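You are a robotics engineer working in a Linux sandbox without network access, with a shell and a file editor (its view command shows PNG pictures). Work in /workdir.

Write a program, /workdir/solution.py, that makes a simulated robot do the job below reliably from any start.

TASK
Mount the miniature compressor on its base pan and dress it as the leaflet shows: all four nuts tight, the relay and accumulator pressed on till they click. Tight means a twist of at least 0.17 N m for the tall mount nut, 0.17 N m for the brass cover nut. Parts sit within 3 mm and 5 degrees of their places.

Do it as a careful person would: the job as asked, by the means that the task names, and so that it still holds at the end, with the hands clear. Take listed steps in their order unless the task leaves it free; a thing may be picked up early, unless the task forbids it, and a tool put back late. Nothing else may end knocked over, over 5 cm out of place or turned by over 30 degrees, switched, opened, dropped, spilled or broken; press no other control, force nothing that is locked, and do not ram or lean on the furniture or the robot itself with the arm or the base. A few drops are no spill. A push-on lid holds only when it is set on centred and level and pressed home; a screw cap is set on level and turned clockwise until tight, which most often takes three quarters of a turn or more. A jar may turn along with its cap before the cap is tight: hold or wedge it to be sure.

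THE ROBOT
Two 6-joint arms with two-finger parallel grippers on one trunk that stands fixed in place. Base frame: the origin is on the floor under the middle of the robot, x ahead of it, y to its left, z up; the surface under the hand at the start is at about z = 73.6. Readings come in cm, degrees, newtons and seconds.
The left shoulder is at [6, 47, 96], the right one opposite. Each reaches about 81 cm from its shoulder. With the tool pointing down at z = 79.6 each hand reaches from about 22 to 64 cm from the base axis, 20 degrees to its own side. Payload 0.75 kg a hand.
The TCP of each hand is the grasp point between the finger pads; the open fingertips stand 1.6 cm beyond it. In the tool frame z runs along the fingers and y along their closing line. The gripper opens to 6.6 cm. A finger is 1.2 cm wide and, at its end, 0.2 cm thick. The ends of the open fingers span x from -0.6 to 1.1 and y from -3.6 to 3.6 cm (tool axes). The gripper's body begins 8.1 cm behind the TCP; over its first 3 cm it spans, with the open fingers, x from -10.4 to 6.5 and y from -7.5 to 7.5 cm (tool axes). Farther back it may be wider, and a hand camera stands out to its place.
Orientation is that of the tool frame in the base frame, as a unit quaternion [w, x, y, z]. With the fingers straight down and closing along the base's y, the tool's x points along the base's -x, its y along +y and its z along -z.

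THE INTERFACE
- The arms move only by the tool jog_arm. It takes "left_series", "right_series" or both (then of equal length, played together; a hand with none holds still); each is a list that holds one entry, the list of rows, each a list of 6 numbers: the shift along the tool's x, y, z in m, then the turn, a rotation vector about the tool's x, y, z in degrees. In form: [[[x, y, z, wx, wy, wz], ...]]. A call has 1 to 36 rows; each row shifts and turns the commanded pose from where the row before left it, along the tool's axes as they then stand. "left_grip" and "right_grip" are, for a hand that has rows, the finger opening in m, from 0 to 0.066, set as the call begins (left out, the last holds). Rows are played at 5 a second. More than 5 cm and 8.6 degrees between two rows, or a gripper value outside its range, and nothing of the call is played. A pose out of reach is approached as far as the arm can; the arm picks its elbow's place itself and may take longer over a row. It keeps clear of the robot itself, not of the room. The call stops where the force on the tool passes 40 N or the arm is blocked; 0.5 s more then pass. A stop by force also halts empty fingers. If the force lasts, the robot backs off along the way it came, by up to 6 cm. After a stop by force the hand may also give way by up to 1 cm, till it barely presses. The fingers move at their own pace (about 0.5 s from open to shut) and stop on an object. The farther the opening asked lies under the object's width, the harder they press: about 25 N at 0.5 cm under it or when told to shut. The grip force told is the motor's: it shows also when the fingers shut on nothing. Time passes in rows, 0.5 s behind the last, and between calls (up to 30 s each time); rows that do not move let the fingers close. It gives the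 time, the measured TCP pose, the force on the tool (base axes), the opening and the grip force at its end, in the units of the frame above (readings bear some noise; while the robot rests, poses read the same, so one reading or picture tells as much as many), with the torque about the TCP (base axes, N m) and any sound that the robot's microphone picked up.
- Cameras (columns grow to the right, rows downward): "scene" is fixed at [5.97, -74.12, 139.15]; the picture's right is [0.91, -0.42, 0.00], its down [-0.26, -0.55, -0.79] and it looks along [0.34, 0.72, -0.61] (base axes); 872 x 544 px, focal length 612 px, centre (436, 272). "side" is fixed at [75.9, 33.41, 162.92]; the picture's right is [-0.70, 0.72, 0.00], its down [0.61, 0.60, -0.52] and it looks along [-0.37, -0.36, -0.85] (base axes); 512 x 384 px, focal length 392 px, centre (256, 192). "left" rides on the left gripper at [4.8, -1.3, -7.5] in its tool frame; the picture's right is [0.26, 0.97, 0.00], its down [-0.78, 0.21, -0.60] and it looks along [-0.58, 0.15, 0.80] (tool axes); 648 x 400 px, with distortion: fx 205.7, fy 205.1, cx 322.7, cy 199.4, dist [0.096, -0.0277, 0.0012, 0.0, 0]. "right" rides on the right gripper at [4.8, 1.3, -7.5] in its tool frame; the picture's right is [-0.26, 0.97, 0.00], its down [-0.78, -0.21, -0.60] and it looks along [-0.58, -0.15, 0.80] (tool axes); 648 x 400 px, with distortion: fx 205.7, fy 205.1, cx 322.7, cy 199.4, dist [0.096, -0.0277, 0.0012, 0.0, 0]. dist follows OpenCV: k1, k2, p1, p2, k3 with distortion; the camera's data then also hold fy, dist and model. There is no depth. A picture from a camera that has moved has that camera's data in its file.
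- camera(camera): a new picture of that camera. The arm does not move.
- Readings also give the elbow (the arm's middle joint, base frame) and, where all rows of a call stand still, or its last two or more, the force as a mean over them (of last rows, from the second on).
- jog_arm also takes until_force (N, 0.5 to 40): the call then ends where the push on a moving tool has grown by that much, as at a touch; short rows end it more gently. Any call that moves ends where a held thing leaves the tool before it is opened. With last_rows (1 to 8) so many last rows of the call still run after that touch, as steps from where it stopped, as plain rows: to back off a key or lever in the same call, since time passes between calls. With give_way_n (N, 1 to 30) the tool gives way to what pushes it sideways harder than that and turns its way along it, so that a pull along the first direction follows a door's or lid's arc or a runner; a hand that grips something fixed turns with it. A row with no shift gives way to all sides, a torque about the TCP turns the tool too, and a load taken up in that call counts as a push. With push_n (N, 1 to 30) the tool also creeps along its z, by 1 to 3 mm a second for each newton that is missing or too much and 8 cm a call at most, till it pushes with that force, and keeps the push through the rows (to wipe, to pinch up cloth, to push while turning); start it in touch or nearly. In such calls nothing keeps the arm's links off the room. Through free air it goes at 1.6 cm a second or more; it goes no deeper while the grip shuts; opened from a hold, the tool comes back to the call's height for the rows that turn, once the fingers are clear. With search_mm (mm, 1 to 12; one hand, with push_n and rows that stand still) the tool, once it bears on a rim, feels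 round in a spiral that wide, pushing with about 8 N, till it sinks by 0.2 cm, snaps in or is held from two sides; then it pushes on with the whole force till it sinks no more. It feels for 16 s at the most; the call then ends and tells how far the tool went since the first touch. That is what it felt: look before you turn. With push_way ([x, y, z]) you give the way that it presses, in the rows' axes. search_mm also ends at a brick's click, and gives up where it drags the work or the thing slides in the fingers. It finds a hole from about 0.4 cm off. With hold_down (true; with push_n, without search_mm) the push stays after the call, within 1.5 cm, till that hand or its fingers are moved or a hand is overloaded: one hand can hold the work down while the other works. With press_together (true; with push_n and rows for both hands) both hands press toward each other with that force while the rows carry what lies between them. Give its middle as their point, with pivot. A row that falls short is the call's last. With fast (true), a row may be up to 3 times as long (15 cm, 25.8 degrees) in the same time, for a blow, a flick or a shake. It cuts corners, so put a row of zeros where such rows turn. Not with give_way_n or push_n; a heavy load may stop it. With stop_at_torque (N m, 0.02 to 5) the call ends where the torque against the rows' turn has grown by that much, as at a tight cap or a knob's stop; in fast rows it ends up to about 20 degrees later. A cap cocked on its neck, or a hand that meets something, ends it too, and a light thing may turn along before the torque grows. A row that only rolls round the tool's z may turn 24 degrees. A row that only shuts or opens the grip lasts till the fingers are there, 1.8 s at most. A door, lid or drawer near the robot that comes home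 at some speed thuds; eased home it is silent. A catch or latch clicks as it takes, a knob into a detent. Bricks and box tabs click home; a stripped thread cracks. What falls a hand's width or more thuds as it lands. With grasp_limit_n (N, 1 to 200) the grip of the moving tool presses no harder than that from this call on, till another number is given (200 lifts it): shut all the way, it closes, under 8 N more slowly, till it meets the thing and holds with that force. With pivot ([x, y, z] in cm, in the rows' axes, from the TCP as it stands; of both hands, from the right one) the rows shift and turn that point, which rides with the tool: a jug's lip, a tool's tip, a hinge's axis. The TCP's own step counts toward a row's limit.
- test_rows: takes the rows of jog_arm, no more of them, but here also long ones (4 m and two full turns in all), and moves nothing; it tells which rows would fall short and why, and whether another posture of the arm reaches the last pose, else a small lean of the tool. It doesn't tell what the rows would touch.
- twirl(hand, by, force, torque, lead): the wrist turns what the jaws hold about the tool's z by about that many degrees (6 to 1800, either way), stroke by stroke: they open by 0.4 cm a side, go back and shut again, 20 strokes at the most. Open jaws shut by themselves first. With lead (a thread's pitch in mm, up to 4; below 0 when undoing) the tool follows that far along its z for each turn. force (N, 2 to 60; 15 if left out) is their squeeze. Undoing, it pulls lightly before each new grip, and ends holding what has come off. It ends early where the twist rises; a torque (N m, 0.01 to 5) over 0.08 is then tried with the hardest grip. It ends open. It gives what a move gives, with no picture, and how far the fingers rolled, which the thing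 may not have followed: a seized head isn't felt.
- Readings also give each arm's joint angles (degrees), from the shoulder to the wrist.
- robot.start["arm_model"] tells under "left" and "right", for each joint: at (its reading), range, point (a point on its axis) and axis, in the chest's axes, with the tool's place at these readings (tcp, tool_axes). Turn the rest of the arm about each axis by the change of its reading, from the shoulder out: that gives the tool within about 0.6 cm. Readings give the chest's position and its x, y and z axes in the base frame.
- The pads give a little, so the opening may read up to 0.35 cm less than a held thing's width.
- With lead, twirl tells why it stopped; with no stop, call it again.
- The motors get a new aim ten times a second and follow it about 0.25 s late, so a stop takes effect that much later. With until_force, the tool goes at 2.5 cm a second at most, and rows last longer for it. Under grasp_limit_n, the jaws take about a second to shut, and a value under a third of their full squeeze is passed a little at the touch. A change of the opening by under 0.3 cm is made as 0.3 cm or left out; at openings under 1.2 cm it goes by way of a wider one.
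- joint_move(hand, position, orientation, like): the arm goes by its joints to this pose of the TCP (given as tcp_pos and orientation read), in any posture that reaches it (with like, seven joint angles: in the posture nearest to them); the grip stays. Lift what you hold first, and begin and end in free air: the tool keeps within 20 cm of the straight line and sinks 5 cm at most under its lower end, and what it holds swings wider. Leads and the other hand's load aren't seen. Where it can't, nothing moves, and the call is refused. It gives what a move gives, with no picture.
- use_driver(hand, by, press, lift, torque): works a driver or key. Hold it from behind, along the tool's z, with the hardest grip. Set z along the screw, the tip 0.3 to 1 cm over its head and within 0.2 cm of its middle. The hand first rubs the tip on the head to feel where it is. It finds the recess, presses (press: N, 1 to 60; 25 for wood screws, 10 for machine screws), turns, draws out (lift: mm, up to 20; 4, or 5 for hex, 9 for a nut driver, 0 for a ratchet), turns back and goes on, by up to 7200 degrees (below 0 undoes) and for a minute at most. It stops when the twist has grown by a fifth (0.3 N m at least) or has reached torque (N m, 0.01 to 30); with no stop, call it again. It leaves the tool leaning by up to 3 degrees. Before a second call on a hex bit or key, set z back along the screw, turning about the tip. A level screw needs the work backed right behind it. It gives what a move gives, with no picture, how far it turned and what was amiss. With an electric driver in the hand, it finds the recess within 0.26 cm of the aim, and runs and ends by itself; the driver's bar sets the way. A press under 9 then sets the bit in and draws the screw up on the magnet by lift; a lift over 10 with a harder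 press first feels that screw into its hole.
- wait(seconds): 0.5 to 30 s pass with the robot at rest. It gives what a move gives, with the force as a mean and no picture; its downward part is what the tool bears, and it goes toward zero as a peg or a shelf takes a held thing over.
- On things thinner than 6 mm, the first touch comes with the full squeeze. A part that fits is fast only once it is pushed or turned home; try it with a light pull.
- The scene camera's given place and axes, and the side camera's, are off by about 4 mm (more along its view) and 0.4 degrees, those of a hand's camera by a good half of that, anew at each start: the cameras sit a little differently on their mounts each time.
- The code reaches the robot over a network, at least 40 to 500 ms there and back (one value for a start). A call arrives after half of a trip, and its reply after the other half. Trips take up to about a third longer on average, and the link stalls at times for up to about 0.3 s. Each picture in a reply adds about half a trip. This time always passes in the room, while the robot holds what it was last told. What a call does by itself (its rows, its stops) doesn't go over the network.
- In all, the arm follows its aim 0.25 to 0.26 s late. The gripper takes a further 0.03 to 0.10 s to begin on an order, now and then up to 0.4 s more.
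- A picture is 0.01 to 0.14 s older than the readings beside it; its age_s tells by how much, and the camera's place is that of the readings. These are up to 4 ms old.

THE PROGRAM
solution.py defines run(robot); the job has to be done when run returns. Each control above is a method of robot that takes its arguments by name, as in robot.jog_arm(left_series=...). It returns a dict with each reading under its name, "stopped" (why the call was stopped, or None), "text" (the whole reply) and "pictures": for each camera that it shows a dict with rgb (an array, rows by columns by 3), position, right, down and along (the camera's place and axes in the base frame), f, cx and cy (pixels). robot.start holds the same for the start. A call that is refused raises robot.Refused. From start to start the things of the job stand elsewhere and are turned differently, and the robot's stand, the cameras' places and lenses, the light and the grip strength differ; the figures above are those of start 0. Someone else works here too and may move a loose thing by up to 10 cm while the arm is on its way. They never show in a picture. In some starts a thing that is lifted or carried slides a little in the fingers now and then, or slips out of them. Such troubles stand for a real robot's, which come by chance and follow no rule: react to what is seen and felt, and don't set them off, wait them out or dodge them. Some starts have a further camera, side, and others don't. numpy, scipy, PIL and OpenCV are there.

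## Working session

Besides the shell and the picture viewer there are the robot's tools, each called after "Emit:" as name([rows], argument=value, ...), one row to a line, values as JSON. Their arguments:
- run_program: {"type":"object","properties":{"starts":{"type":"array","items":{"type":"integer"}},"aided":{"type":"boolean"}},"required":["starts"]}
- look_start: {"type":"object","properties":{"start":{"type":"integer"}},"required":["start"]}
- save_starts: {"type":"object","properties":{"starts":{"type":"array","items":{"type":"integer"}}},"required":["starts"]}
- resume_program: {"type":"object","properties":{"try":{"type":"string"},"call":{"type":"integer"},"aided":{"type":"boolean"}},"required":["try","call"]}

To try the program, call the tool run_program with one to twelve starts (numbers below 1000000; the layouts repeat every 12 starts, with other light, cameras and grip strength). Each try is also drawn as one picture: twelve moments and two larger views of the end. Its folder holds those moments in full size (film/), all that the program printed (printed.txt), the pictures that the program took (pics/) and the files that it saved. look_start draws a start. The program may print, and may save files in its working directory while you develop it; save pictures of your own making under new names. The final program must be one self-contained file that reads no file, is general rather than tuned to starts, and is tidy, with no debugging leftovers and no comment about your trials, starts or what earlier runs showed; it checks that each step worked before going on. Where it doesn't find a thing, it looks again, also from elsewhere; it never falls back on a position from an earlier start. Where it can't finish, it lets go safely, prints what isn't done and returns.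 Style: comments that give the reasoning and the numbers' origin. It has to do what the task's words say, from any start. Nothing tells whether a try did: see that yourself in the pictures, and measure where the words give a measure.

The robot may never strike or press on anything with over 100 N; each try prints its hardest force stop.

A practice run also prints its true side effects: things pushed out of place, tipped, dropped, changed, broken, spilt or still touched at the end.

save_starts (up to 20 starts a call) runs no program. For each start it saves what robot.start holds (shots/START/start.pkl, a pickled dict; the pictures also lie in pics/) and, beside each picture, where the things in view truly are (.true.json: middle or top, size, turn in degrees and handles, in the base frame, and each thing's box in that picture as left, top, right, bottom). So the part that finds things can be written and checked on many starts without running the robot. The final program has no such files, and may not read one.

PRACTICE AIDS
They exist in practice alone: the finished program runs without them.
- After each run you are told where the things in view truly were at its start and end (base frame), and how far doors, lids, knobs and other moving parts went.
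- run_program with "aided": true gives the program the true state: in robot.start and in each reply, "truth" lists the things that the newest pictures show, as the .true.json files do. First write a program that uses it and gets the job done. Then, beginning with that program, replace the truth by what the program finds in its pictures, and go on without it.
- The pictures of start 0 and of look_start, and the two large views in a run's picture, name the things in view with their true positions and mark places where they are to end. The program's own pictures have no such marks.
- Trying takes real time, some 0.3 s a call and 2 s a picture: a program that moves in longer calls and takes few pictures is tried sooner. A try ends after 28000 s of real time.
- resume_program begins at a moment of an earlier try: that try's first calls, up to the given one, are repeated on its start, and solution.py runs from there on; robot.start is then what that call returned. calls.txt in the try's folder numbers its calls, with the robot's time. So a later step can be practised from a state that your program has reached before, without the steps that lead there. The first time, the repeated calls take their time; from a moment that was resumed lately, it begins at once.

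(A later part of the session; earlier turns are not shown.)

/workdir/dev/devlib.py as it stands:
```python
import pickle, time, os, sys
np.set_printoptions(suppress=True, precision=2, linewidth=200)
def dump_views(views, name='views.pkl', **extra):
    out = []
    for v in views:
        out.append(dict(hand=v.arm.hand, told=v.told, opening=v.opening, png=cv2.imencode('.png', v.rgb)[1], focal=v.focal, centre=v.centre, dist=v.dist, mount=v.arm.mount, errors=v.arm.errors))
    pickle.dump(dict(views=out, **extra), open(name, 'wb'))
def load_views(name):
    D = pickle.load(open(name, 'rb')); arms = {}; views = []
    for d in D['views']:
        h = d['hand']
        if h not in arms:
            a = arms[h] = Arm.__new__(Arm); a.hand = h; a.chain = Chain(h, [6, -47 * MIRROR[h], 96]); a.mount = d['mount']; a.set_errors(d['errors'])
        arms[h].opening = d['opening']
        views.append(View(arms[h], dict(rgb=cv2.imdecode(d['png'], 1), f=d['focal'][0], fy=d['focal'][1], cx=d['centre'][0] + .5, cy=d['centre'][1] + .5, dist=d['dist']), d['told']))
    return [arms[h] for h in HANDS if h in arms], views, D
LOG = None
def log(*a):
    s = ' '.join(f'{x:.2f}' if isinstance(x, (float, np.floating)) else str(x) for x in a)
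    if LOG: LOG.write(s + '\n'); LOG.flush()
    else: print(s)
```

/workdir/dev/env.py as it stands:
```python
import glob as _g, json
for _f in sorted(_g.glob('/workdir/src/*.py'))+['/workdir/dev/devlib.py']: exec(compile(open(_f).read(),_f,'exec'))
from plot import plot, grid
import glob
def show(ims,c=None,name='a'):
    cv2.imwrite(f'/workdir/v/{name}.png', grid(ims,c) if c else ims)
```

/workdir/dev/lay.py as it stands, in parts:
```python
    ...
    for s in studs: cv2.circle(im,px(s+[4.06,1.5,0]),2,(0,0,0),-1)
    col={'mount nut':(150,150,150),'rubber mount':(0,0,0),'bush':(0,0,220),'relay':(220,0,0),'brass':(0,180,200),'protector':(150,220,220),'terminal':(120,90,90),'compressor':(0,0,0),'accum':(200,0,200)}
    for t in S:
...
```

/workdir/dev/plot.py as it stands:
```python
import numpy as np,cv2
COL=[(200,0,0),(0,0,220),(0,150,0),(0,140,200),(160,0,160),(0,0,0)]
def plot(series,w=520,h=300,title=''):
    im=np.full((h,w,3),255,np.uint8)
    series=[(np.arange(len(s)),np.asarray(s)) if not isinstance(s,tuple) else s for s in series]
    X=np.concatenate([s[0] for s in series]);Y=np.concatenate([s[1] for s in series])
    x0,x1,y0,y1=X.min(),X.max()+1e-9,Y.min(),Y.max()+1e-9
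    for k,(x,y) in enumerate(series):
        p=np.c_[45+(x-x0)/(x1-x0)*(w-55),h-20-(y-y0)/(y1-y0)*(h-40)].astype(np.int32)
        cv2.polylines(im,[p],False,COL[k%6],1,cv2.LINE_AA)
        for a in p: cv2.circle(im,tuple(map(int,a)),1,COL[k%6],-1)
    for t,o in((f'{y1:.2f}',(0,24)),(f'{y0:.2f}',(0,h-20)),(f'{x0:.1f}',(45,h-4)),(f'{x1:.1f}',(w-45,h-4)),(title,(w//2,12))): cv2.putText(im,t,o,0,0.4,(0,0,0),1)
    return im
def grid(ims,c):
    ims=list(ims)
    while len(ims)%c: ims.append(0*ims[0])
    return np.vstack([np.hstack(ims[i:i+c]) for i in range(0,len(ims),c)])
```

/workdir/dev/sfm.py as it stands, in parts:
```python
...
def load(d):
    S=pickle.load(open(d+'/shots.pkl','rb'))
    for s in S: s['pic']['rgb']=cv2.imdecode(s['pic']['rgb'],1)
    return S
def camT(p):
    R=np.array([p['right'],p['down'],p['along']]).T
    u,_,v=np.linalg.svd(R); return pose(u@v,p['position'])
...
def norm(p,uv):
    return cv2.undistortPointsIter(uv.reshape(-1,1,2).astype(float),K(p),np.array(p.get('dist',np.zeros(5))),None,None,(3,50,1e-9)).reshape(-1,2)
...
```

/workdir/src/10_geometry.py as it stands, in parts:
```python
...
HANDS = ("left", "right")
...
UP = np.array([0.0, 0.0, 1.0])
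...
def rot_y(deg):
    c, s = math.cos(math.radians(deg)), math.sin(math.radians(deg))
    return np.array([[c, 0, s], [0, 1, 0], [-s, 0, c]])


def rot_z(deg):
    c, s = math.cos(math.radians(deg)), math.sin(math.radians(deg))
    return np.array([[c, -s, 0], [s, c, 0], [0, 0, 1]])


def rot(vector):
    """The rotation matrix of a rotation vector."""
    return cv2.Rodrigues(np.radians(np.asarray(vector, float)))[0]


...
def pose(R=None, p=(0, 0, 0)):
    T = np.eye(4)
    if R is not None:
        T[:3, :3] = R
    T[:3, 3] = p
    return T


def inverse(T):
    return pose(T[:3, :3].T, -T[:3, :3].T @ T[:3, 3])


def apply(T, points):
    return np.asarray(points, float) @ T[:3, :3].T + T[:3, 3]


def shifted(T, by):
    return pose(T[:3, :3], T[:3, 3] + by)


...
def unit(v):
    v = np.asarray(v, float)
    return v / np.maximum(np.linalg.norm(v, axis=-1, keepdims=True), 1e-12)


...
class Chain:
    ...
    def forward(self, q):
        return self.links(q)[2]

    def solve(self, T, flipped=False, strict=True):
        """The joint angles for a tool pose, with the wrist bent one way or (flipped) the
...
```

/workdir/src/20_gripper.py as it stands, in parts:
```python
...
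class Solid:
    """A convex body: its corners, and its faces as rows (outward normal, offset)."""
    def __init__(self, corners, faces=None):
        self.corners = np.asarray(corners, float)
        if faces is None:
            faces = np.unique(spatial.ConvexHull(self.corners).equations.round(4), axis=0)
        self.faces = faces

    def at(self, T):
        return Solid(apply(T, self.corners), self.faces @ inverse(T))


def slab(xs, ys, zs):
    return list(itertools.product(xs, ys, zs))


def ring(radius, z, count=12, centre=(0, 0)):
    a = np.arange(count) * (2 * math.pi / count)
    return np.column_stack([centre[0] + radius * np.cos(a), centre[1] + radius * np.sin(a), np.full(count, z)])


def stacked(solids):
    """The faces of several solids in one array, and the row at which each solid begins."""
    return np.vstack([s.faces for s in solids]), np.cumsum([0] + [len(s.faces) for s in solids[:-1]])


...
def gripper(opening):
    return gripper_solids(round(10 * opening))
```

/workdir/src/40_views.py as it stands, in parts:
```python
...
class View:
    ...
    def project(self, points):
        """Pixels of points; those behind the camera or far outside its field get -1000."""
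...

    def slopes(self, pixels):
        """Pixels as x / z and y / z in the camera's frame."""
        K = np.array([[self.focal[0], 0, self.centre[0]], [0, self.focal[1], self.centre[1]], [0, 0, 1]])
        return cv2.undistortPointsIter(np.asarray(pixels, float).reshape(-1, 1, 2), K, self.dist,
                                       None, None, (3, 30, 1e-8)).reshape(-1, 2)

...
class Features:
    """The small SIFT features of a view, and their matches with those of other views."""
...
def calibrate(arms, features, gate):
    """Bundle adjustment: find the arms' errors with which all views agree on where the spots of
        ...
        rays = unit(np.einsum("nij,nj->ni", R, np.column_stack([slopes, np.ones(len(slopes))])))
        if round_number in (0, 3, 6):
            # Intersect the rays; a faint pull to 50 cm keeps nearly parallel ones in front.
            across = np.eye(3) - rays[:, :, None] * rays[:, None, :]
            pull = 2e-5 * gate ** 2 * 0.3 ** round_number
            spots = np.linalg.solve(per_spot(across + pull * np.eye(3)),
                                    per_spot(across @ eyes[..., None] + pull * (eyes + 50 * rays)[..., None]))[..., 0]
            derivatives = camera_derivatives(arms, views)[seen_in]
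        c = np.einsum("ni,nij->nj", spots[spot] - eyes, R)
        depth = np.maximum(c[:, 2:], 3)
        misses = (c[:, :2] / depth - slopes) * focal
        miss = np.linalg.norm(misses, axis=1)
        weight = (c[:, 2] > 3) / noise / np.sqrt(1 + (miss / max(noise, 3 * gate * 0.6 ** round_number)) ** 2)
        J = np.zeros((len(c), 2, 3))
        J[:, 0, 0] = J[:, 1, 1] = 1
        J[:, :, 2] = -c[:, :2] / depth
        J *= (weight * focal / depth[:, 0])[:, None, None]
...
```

View /workdir/v/a.png

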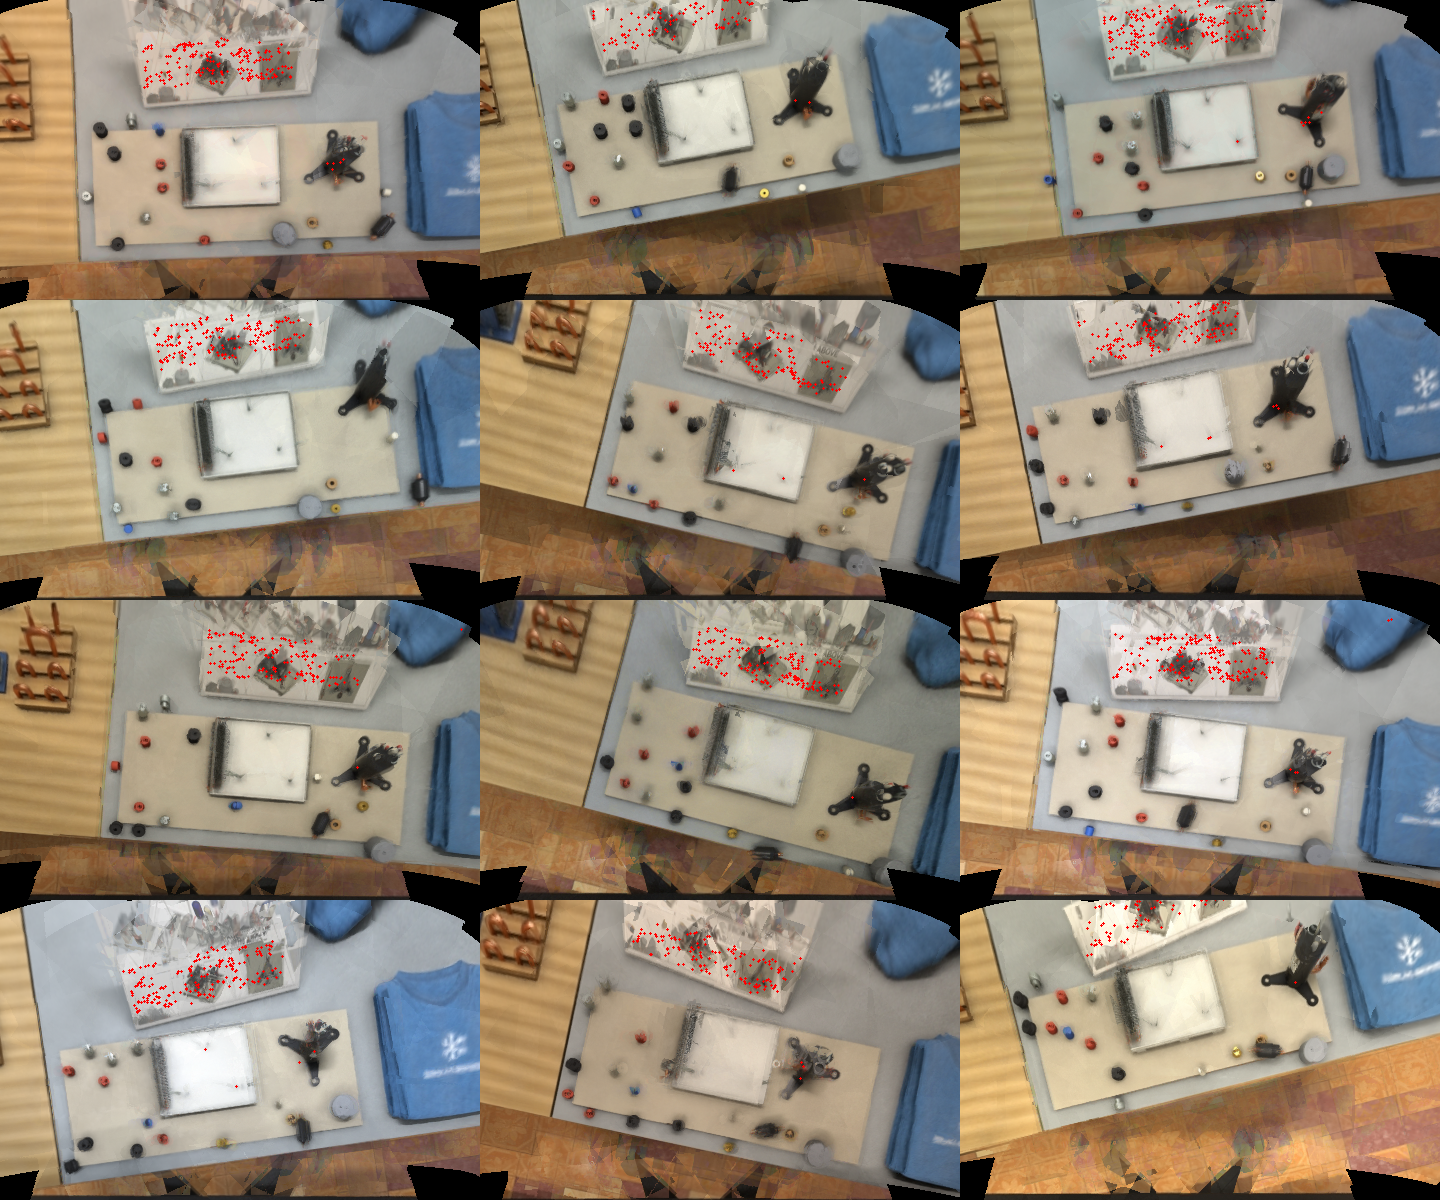

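```bash
cd /workdir && cat > src/50_shapes.py <<'E'
# ---------------------------------------------------------------------------------------------
# The kit's things as edge models. Their sizes were measured in calibrated close-up pictures.
# ---------------------------------------------------------------------------------------------

class Shape:
    """A thing in its own frame: points on its edges, the round flanks whose outline depends on
    the viewer, and the convex solids that it fills."""

    def __init__(self, spacing):
        self.spacing = spacing
        self.points, self.ways, self.flanks = np.zeros((0, 3)), np.zeros((0, 3)), np.zeros((0, 5))
        self.solids, self.skin = [], np.zeros((0, 3))

    def shares(self, length, least=1):
        count = max(least, round(length / self.spacing))
        return (np.arange(count)[:, None] + 0.5) / count

    def add_edge(self, points, ways):
        self.points = np.vstack([self.points, points])
        self.ways = np.vstack([self.ways, np.broadcast_to(unit(ways), np.shape(points))])
        return self

    def line(self, a, b):
        way = np.subtract(b, a)
        return self.add_edge(a + way * self.shares(norm(way)), way)

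    def frame(self, xs, ys, z):
        for x in xs:
            self.line((x, ys[0], z), (x, ys[1], z))
        for y in ys:
            self.line((xs[0], y, z), (xs[1], y, z))
        return self

    def circle(self, radius, z, centre=(0, 0)):
        points = ring(radius, z, len(self.shares(2 * math.pi * radius, 10)), centre)
        return self.add_edge(points, np.cross(UP, points - [*centre, z]))

    def turned(self, profile, centre=(0, 0), rims=(0, -1)):
        """A convex body of revolution from (radius, z) pairs; rims are those that show as edges."""
        for i in rims:
            self.circle(*profile[i], centre)
        for (r0, z0), (r1, z1) in zip(profile, profile[1:]):
            self.flanks = np.vstack([self.flanks] + [[*centre, z0 + t * (z1 - z0), r0 + t * (r1 - r0),
                                                      (r1 - r0) / (z1 - z0)] for t in self.shares(z1 - z0)[:, 0]])
            for t in np.linspace(0, 1, 2 + int((z1 - z0) / 1.2)):
                radius = r0 + t * (r1 - r0)
                self.skin = np.vstack([self.skin, ring(radius, z0 + t * (z1 - z0), 4 + int(8 * radius), centre)])
        self.solids.append(Solid(np.vstack([ring(r, z, 16, centre) for r, z in profile])))
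        return self

    def block(self, xs, ys, zs, turn=0.0):
        """A box that hides and obstructs, without edges of its own."""
        R = rot_z(turn).T
        self.solids.append(Solid(slab(xs, ys, zs) @ R))
        top = slab(*[np.linspace(a, b, 2 + int((b - a) / 0.9)) for a, b in (xs, ys)], zs[1:])
        self.skin = np.vstack([self.skin, top @ R])
        return self

    def edges(self, eye):
        """Points on the edges and outlines as seen from eye, and the edges' directions there."""
        x, y, z, radius, slope = self.flanks.T
        cosine = (radius + slope * (eye[2] - z)) / np.maximum(np.hypot(eye[0] - x, eye[1] - y), 1e-6)
        shown = np.abs(cosine) < 1
        points, ways = [self.points], [self.ways]
        for side in (-1, 1):
            a = np.arctan2(eye[1] - y, eye[0] - x) + side * np.arccos(np.clip(cosine, -1, 1))
            points.append(np.column_stack([x + radius * np.cos(a), y + radius * np.sin(a), z])[shown])
            ways.append(unit(np.column_stack([slope * np.cos(a), slope * np.sin(a), np.ones(len(a))]))[shown])
        return np.vstack(points), np.vstack(ways)


class Kind:
    """A kind of loose part. All are round; the frame is at the middle, with z toward the top."""

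    def __init__(self, name, radius, height, shape, either_way_up=False):
        self.name, self.radius, self.height, self.shape = name, radius, height, shape
        self.either_way_up = either_way_up


MOUNT = Kind("rubber mount", 1.5, 1.8, Shape(0.3).turned([(1.5, -0.9), (1.5, 0.9)])
             .circle(0.45, -0.9).circle(0.45, 0.9), either_way_up=True)
BUSH = Kind("red bush", 1.15, 1.6, Shape(0.25).turned([(1.15, -0.8), (1.15, 0.8)])
            .circle(0.45, -0.8).circle(0.45, 0.8), either_way_up=True)
TALL_NUT = Kind("tall nut", 1.25, 2.6, Shape(0.25).turned([(0.8, -1.3), (0.8, -0.2)])
                .turned([(1.25, -0.2), (1.25, 1.3)]).circle(0.34, -1.3).circle(0.34, 1.3))
BRASS_NUT = Kind("brass nut", 1.2, 1.6, Shape(0.25).turned([(0.6, -0.8), (0.6, -0.35)])
                 .turned([(1.2, -0.35), (1.2, 0.8)]).circle(0.28, -0.8).circle(0.28, 0.8))
PROTECTOR = Kind("protector", 0.85, 2.0, Shape(0.2).turned([(0.8, -1.0), (0.8, -0.65)], rims=[0])
                 .turned([(0.85, -0.65), (0.85, 1.0)]))
RELAY = Kind("relay", 1.05, 2.1, Shape(0.25).turned([(1.05, -1.05), (1.05, 1.05)]).circle(0.6, -1.05))
COVER = Kind("cover", 2.9, 3.0, Shape(0.45).turned([(2.9, -1.5), (2.9, 1.3), (2.7, 1.5)], rims=[0, 1])
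             .circle(0.35, 1.5))
ACCUMULATOR = Kind("accumulator", 1.6, 8.2, Shape(0.3).turned([(0.42, -4.1), (0.42, -2.9)], rims=[0])
                   .turned([(0.7, -2.9), (1.6, -2.15), (1.6, 2.15), (0.6, 2.9)], rims=[0])
                   .turned([(0.3, 2.9), (0.3, 4.1)], rims=[1]))

# The board's frame is at the middle of its top, x away from the robot. The pan's is at the
# middle of its underside, the compressor's under its axis, both with x as the leaflet has them.
BOARD_HALF, BOARD_THICKNESS = np.array([14.5, 36.0]), 0.9
HOLDER = np.array([-9.5, -18.5])
BOARD = Shape(1.5).frame((-14.5, 14.5), (-36, 36), 0).turned([(1.35, 0), (1.35, 1.4)], HOLDER)

PAN_HALF, PAN_FLOOR, PAN_RIM = np.array([9.5, 12.0]), 1.2, 1.8
STUD_CIRCLE = np.array([-1.0, -1.5, 0.0])
FEET = ring(7.2, 0, 3)
STUD_TOP = 5.7


def pan_shape():
    shape = Shape(0.8).frame((-9.5, 9.5), (-12, 12), PAN_RIM).frame((-9.2, 9.2), (-11.7, 11.7), PAN_RIM)
    shape.solids.append(Solid(slab((-9.5, 9.5), (-12, 12), (0, PAN_FLOOR))))
    for turn, (x, y) in zip((0, 90, 180, 270), [PAN_HALF, PAN_HALF[::-1]] * 2):
        shape.block((x - 0.3, x), (-y, y), (PAN_FLOOR, PAN_RIM), turn)
    shape.block((-9, 9), (8.9, 11.5), (PAN_FLOOR, 5.0))    # the coil
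    shape.spacing = 0.3
    for stud in (STUD_CIRCLE + FEET)[:, :2]:
        shape.turned([(0.38, PAN_FLOOR), (0.38, 4.75)], stud, rims=[])
        shape.turned([(0.3, 4.75), (0.3, STUD_TOP)], stud, rims=[1])
    return shape


BODY_RADIUS, BODY_TOP, FOOT_THICKNESS, CENTRE_STUD_TOP = 2.87, 7.8, 0.2, 11.6
POST, POCKET, SOCKET = (0, 1.35), (0, -1.5), (-5.1, 0)
POST_TOP, POCKET_TOP, SOCKET_TOP = 8.5, 8.5, 3.0


def compressor_shape():
    shape = Shape(0.5).turned([(BODY_RADIUS, 0.3), (BODY_RADIUS, 7.5), (2.65, BODY_TOP)], rims=[2])
    for turn, foot in zip((0, 120, 240), FEET[:, :2]):
        shape.turned([(1.4, 0), (1.4, FOOT_THICKNESS)], foot, rims=[1]).circle(0.5, FOOT_THICKNESS, foot)
        shape.block((2.5, 6.4), (-1.2, 1.2), (0, FOOT_THICKNESS + 0.1), turn)
    shape.block((2.8, 4.2), (-0.5, 0.5), (4.5, 7.6), -45)    # the red-capped tube
    shape.spacing = 0.25
    shape.turned([(0.27, BODY_TOP), (0.27, CENTRE_STUD_TOP)], rims=[1])
    shape.turned([(0.55, BODY_TOP), (0.55, POST_TOP)], POST, rims=[1])
    shape.turned([(1.17, BODY_TOP), (1.17, POCKET_TOP)], POCKET).circle(0.93, POCKET_TOP, POCKET)
    return shape.turned([(0.8, 2.0), (0.8, SOCKET_TOP)], SOCKET).circle(0.45, SOCKET_TOP, SOCKET)


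PAN = pan_shape()
COMPRESSOR = Kind("compressor", BODY_RADIUS, CENTRE_STUD_TOP, compressor_shape())


class Thing:
    def __init__(self, shape, T, kind=None):
        self.shape, self.T, self.kind = shape, T, kind

    @property
    def at(self):
        return self.T[:3, 3]

    @property
    def axis(self):
        return self.T[:3, 2]


E
cat > src/55_fitting.py <<'E'
# ---------------------------------------------------------------------------------------------
# Fitting edge models to pictures.
# ---------------------------------------------------------------------------------------------

def hidden(points, eye, solids, margin):
    """Which points lie behind one of the solids, grown by margin, as seen from eye."""
    faces, firsts = stacked(solids)
    outside = points @ faces[:, :3].T + (faces[:, 3] - margin)
    rate = faces[:, :3] @ eye + (faces[:, 3] - margin) - outside
    crossing = -outside / np.where(rate == 0, 1e-9, rate)
    enter = np.maximum.reduceat(np.where(rate < 0, crossing, 0), firsts, axis=1)
    leave = np.minimum.reduceat(np.where(rate >= 0, crossing, 1), firsts, axis=1)
    return (np.maximum(enter, 0) < np.minimum(leave, 1)).any(1)


class Sight:
    """A view of one place in the room, with the solids that may stand in the way."""

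    def __init__(self, view, centre, radius, others):
        self.view = view
        self.screens = [finger.at(view.tool) for finger in gripper(view.opening)[:2]]
        for other in others:
            start, end = apply(inverse(other.T), [centre, view.eye])
            way = end - start
            for solid in other.shape.solids:
                share = min(1.0, max(0.0, (solid.middle - start) @ way / (way @ way)))
                if norm(start + share * way - solid.middle) < solid.radius + radius * (1 - share):
                    self.screens.append(solid.at(other.T))

    def shows(self, points):
        uv = self.view.project(points)
        shown = ((uv > 4) & (uv < np.array(self.view.rgb.shape[1::-1]) - 5)).all(1)
        shown[shown] = ~hidden(points[shown], self.view.eye, self.screens, 0.06)
        return shown


class Outline:
    """The edges of a shape at pose T that show in a sight."""

    def __init__(self, sight, shape, T):
        self.view = sight.view
        eye = apply(inverse(T), self.view.eye)
        points, ways = shape.edges(eye)
        shown = sight.shows(apply(T, points))
        shown[shown] = ~hidden(points[shown], eye, shape.solids, -0.01)
        self.own_points, self.own_ways, self.count = points[shown], ways[shown], int(shown.sum())
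        self.move(T)

    def move(self, T):
        self.points = apply(T, self.own_points)
        rays = self.points - self.view.eye
        self.normals = unit(np.cross(self.own_ways @ T[:3, :3].T, rays))
        projected = self.view.project(self.points[:, None] + 0.01 * np.eye(4, 3))
        self.uv = projected[:, 3]
        self.uv_slopes = (projected[:, :3] - projected[:, 3:]) / 0.01
        # A pixel's size at each point, and that much of a step across the edge, in the picture.
        self.pixel = np.linalg.norm(rays, axis=1) / self.view.focal[0]
        self.across = np.einsum("ni,nij->nj", self.normals * self.pixel[:, None], self.uv_slopes)

    def contrast(self, shifts, tolerance):
        """For each shift of the shape, how much more edge than chance lies within tolerance."""
        across = (self.across * np.maximum(1, tolerance / self.pixel)[:, None])[:, None]
        along = across[..., ::-1] * [0.7, -0.7]
        uv = self.uv[:, None] + shifts @ self.uv_slopes
        a, b, c, d = (self.view.colours(uv + i * across + j * along) for i in (-1, 1) for j in (-1, 1))
        step = (np.linalg.norm(a + b - c - d, axis=2) - np.linalg.norm(a - b + c - d, axis=2)) / 2
        return (np.maximum(step, 0) / (np.abs(step) + 20) - 0.25).sum(0)

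    def nearest_edges(self, reach):
        """For each point, how far along its normal the likeliest edge of the picture lies (cm)
        and how clear it is (0 to 1)."""
        near = np.clip(reach / self.pixel, 1.2, 12)[:, None]
        offsets = np.arange(-int(3 * near.max()) - 4, int(3 * near.max()) + 5) / 2
        uv = self.uv[:, None] + offsets[:, None] * self.across[:, None]
        along = self.across[:, None, ::-1] * [0.6, -0.6]
        profile = (self.view.colours(uv - along) + self.view.colours(uv + along)) / 2
        slope = 2 * np.linalg.norm(ndimage.gaussian_filter1d(profile, 1.3, axis=1, order=1, mode="nearest"), axis=2)
        before, here, after = slope[:, :-2], slope[:, 1:-1], slope[:, 2:]
        clearness = np.where((here >= before) & (here > after), here ** 2 / (here ** 2 + 4 * here + 25), 0)
        best = np.arange(self.count), (clearness * np.exp(-0.5 * (offsets[1:-1] / near) ** 2)).argmax(1)
        peak = (after - before)[best] / np.maximum(2 * (2 * here - before - after)[best], 1e-6)
        return (offsets[best[1] + 1] + np.clip(peak, -1, 1) / 2) * self.pixel, clearness[best]


class Fit:
    """A shape's pose in some sights. support is the share of its shown edges that the pictures
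    have, gain how many edge points that is above what a wrong pose collects."""

    def __init__(self, shape, T, sights):
        self.shape, self.T, self.sights = shape, T, sights
        self.support, self.gain, self.count = 0.0, -math.inf, 0

    def outlines(self):
        outlines = [Outline(sight, self.shape, self.T) for sight in self.sights]
        return [outline for outline in outlines if outline.count >= 5]

    def search(self, reach, step, axes=np.eye(3)):
        """Try a grid of shifts, up to reach along each of the axes (columns)."""
        counts = [round(r / step) for r in reach]
        shifts = np.array(slab(*[range(-n, n + 1) for n in counts])) * step @ axes.T
        gains = sum((outline.contrast(shifts, 0.7 * step) for outline in self.outlines()), np.zeros(len(shifts)))
        best = (gains - 1e-3 * np.linalg.norm(shifts, axis=1)).argmax()
        self.T, self.gain = shifted(self.T, shifts[best]), gains[best]
        return self

    def refine(self, spread, reach=0.25, axes=np.eye(3)):
        """Robust least squares on the distances to the pictures' edges. spread is how far the
        pose may be off beforehand: three shifts along and three turns about the axes."""
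        scale = np.kron(np.eye(2), axes) * np.concatenate([spread[:3], np.radians(spread[3:])])
        moved = np.zeros(6)
        for number in range(6):
            if number in (0, 3):
                outlines = self.outlines()
                if not outlines:
                    self.support, self.gain, self.count = 0.0, -math.inf, 0
                    return self
            near = reach * 0.6 ** number
            rows = []
            for outline in outlines:
                outline.move(self.T)
                # The camera's place is known to about 0.3 mm, however many points a view has.
                noise = np.hypot(0.5 * outline.pixel, 0.015 * math.sqrt(outline.count))
                rows.append(np.column_stack([outline.normals, np.cross(outline.points - self.T[:3, 3], outline.normals),
                                             *outline.nearest_edges(near), outline.pixel, noise]))
            rows = np.vstack(rows)
            J, (gap, clearness, pixel, noise) = rows[:, :6] @ scale, rows[:, 6:].T
            change = np.zeros(6)
            for _ in range(4):
                agreement = clearness / (1 + ((gap - J @ change) / np.maximum(0.7 * near, 0.02 + 0.6 * pixel)) ** 2)
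                weighted = J.T * (agreement / noise ** 2)
                change = np.linalg.solve(weighted @ J + np.eye(6), weighted @ gap - moved)
            moved += change
            step = scale @ change
            self.T = pose(rot(np.degrees(step[3:])) @ self.T[:3, :3], self.T[:3, 3] + step[:3])
        self.support, self.gain, self.count = agreement.mean(), (agreement - 0.3).sum(), len(agreement)
        return self


E
python3 - <<'E'
s=open('/workdir/src/20_gripper.py').read()
s=s.replace("""        self.faces = faces
""","""        self.faces = faces

    @functools.cached_property
    def middle(self):
        return self.corners.mean(0)

    @functools.cached_property
    def radius(self):
        return np.linalg.norm(self.corners - self.middle, axis=1).max()
""")
open('/workdir/src/20_gripper.py','w').write(s)
s=open('/workdir/src/40_views.py').read()
s=s.replace("""    def slopes(self""","""    def colours(self, uv):
        \"\"\"The picture's colours at a two-dimensional array of pixels.\"\"\"
        return cv2.remap(self.rgb, uv.astype(np.float32), None, cv2.INTER_LINEAR,
                         borderMode=cv2.BORDER_REPLICATE).astype(np.float32)

    def slopes(self""")
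open('/workdir/src/40_views.py','w').write(s)
E
cd dev && cat >> devlib.py <<'E'
def overlay(fit, size=240, radius=None, centre=None, raw=False):
    ims=[]
    c = fit.T[:3,3] if centre is None else apply(fit.T, centre)
    radius = radius or 1.3*np.linalg.norm(np.vstack([s.corners for s in fit.shape.solids]), axis=1).max()
    for s in fit.sights:
        v=s.view; d=c-v.eye; z=unit(d); x=unit(np.cross(z,UP+[1e-3,0,0])); y=np.cross(z,x)
        a=np.linspace(-radius,radius,size); X,Y=np.meshgrid(a,a)
        im=cv2.remap(v.rgb,v.project(c+X[...,None]*x+Y[...,None]*y).astype(np.float32),None,cv2.INTER_CUBIC)[...,::-1]
        im=(255*(im/255.)**0.75).astype(np.uint8).copy()
        o=Outline(s,fit.shape,fit.T)
        if o.count and not raw:
            g,cl=o.nearest_edges(0.02); r=o.points-v.eye; r=r/(r@z)[:,None]*norm(d)
            for p,ok in zip(r,(cl>0.3)&(abs(g)<0.02+0.7*o.pixel)):
                cv2.circle(im,(int((p@x/radius+1)/2*(size-1)*16),int((p@y/radius+1)/2*(size-1)*16)),14,(0,255,0) if ok else (255,0,255),-1,cv2.LINE_AA,4)
        ims.append(im)
    return ims
E
python3 - <<'E'
from env import *
import sfm
S=sfm.load('../runs/007_start0')
arms,views,D=load_views('../runs/009_start0/views.pkl'); A=dict(zip(HANDS,arms))
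close=[]
for s in S[84:]:
    a=A[s['cam']]; a.opening=6.6; close.append(View(a,s['pic'],sfm.camT(s['pic'])))
F=[Features(v) for v in views+close]
for g in (1,0.4): spots=calibrate(arms,F,g)
for a in arms: print(a.errors)
dump_views(close+views,'close0.pkl',spots=spots)
E
cat > t1.py <<'E'
from env import *
arms,V,D=load_views('close0.pkl')
def vs(*r): return [V[i-84] for i in r]
def lying(y): return rot_z(y)@rot_y(90)
CASES=dict(acc=(ACCUMULATOR,[34,-39.7,76.1],1,range(103,108)),prot=(PROTECTOR,[42.5,-41.7,74.4],1,range(108,112)),brass=(BRASS_NUT,[29.5,-26.8,74.7],1,range(112,116)),cover=(COVER,[32.5,-15.8,76],0,range(116,120)),
 nutl=(TALL_NUT,[60.7,22,74.8],1,range(120,125)),mount=(MOUNT,[52.3,26.2,75.4],0,range(125,131)),bush=(BUSH,[43.9,14.4,75.3],0,range(131,137)),nut=(TALL_NUT,[36.7,18.6,75.8],0,range(133,137)),relay=(RELAY,[58.1,14.9,75.5],0,[137,138,120,121,122]))
def case(n):
    k,p,ly,r=CASES[n]; sg=[Sight(v,p,3,[]) for v in vs(*r)]
    f=max((Fit(k.shape,pose(R,p),sg).search((0.9,0.9,0.3),0.15) for R in ([lying(y) for y in range(0,360,15)] if ly else [np.eye(3)])),key=lambda f:f.gain)
    return f.refine([1,1,1,5,5,10])
if __name__=='__main__':
  ims=[]
  for n in CASES:
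    f=case(n); print(n,f.T[:3,3]-CASES[n][1],f.T[:3,2],round(f.support,2),round(f.gain),f.count); ims+=overlay(f,200)[:4]
  show(ims,8)
E
python3 t1.py
```

```text
calibration 1 2778 538 1.77 [ 62  91  59  91 229 244  93 192  85  66 110 129  60 115 300 329 106 171  91  86  42  43  85 120  40 107 204  61  28  59 210  34  69  95  47   4 241 168 264  81  39  36  48  44  10   5  10  15  87
  18  48  75  35  49  63 113   8  22  10   4   3   9  12  33   4  22 133 218  93 253  22  26  40  67 111  56  29  42]
calibration 0.40 2299 746 0.52 [ 64  98  69  99 276 282 112 230  92  71 140 147  69 138 342 384 124 201  98 101  45  47 100 147  48 117 247  71  30  66 245  38  79 119  47   2 283 196 307 102  52  31  62  57   7   5  10  19 110
  26  57  88  42  64  67 126   6  29  16   6   2   9  15  38   2  19 157 258  98 298  20  33  40  95 126  73  38  46]
[-0.55  0.29  0.25  0.73  2.77  1.07 -0.12 -0.25 -0.02 -0.06 -0.    0.01  0.12  0.07 -0.2   0.02 -0.14 -0.1  -0.2  -0.13  0.3 ]
[ 1.04 -0.29 -0.04 -2.19  1.13 -2.9   0.03 -0.02  0.08  0.04 -0.02 -0.01 -0.04 -0.13  0.18  0.   -0.15 -0.13 -0.1  -0.1   0.26]
acc [-0.39 -0.07 -0.11] [-0.77  0.64  0.03] 0.52 78 358
prot [-0.35  0.1  -0.05] [-0.16 -0.99 -0.03] 0.56 74 286
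brass [-0.46 -0.03  0.01] [-0.97 -0.26  0.03] 0.44 44 325
cover [-0.59 -0.01 -0.02] [-0.  0.  1.] 0.57 82 301
nutl [-0.62  0.16 -0.04] [1.   0.03 0.  ] 0.39 41 451
mount [-0.78  0.21 -0.  ] [-0. -0.  1.] 0.7 160 405
bush [-0.77  0.08 -0.03] [ 0.   -0.02  1.  ] 0.69 113 287
nut [-0.91  0.05 -0.07] [ 0.04 -0.04  1.  ] 0.51 62 300
relay [-0.67  0.08 -0.06] [-0.01 -0.    1.  ] 0.48 38 217
```

View /workdir/v/a.png

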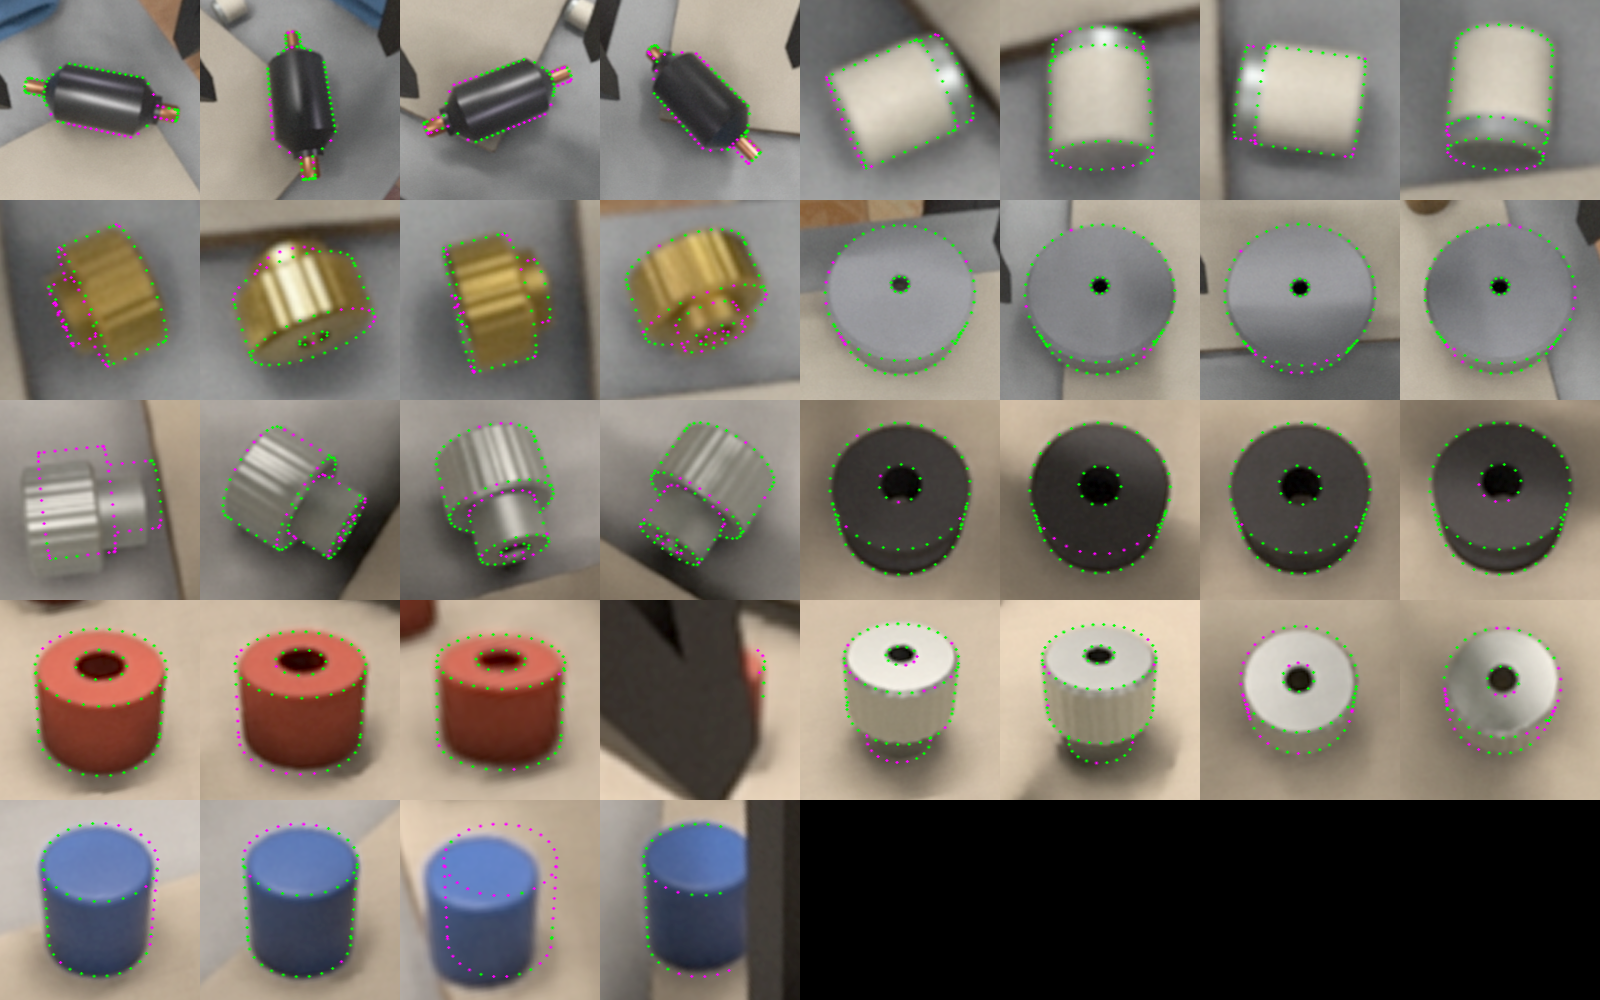

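```bash
cd /workdir/dev && cat > t2.py <<'E'
from t1 import *
def fitc():
    sg=[Sight(v,[49.3,-28.6,78],9,[]) for v in vs(*range(84,96))]
    return Fit(COMPRESSOR.shape,pose(rot_z(2),[49.3,-28.6,74.5]),sg).search((0.6,0.6,0.3),0.15).refine([1,1,1,.3,.3,5])
def fitp():
    sg=[Sight(v,[48.4,-2.6,76],15,[]) for v in vs(*range(96,103))]
    return Fit(PAN,pose(rot_z(2),[48.4,-2.6,74.47]),sg).search((0.6,0.6,0),0.15).refine([1,1,0.05,.1,.1,5])
if __name__=='__main__':
    import sfm,kin
    S=sfm.load('../runs/007_start0')
    for i in range(116,126):
        v=V[i-84]; print(i,v.arm.chain.forward(v.q)[:3,3]-S[i]['r'][v.arm.hand+'_tcp_pos'],v.q,S[i]['r'][v.arm.hand+'_force'],S[i]['pic']['age_s'])
    f=fitc(); print(f.T[:3],f.support); ims=overlay(f,390,8.5,[0,0,4.5])
    show(ims,4)
    f=fitp(); print(f.T[:3],f.support); ims=overlay(f,520,15,[0,0,1])[:6]
    show(ims,3,'b')
E
python3 t2.py
```

```text
116 [-0.03 -0.01  0.02] [  48.42   24.85  105.29    2.33   49.44 -137.79] [-0.2, -0.1, 2.3] 0.043
117 [-0.01 -0.03 -0.02] [ 48.48  24.94 105.55   2.04  48.99 -47.59] [-1.3, -0.8, 0.9] 0.033
118 [-0.01 -0.01 -0.02] [ 48.53  24.96 105.62   2.06  48.86  42.29] [-1.1, 0.6, 0.7] 0.036
119 [ 0.02 -0.01 -0.02] [ 48.48  25.   105.59   2.14  48.88 132.27] [0.7, 0.7, 1.1] 0.05
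120 [0.01 0.01 0.03] [ 24.08  66.09  29.09   2.2   83.17 -87.41] [-8.9, 3.2, 1.2] 0.028
121 [-0.02 -0.01 -0.02] [ 24.53  64.89  34.52   1.48  78.27 -47.6 ] [9.2, -4.1, -1.3] 0.046
122 [-0.01  0.02 -0.03] [24.95 63.45 37.56 -0.55 75.78 -1.98] [11.6, -6.2, -1.5] 0.034
123 [ 0.01 -0.02 -0.01] [25.65 63.3  35.19 -2.72 77.85 44.34] [-4.4, 3.0, 0.7] 0.042
124 [-0.   -0.    0.02] [26.05 67.8  25.   -3.56 85.58 94.15] [-9.7, 4.5, 1.1] 0.013
125 [ 0.02 -0.04 -0.03] [ 24.94  41.94  76.33  -0.75  59.56 112.99] [1.3, -1.6, 2.1] 0.023
[[  1.    -0.04  -0.    49.28]
 [  0.04   1.     0.   -28.5 ]
 [  0.    -0.     1.    74.5 ]] 0.49652882783067565
[[ 1.   -0.04  0.   48.35]
 [ 0.04  1.    0.   -2.51]
 [-0.   -0.    1.   74.47]] 0.7167369928377859
```

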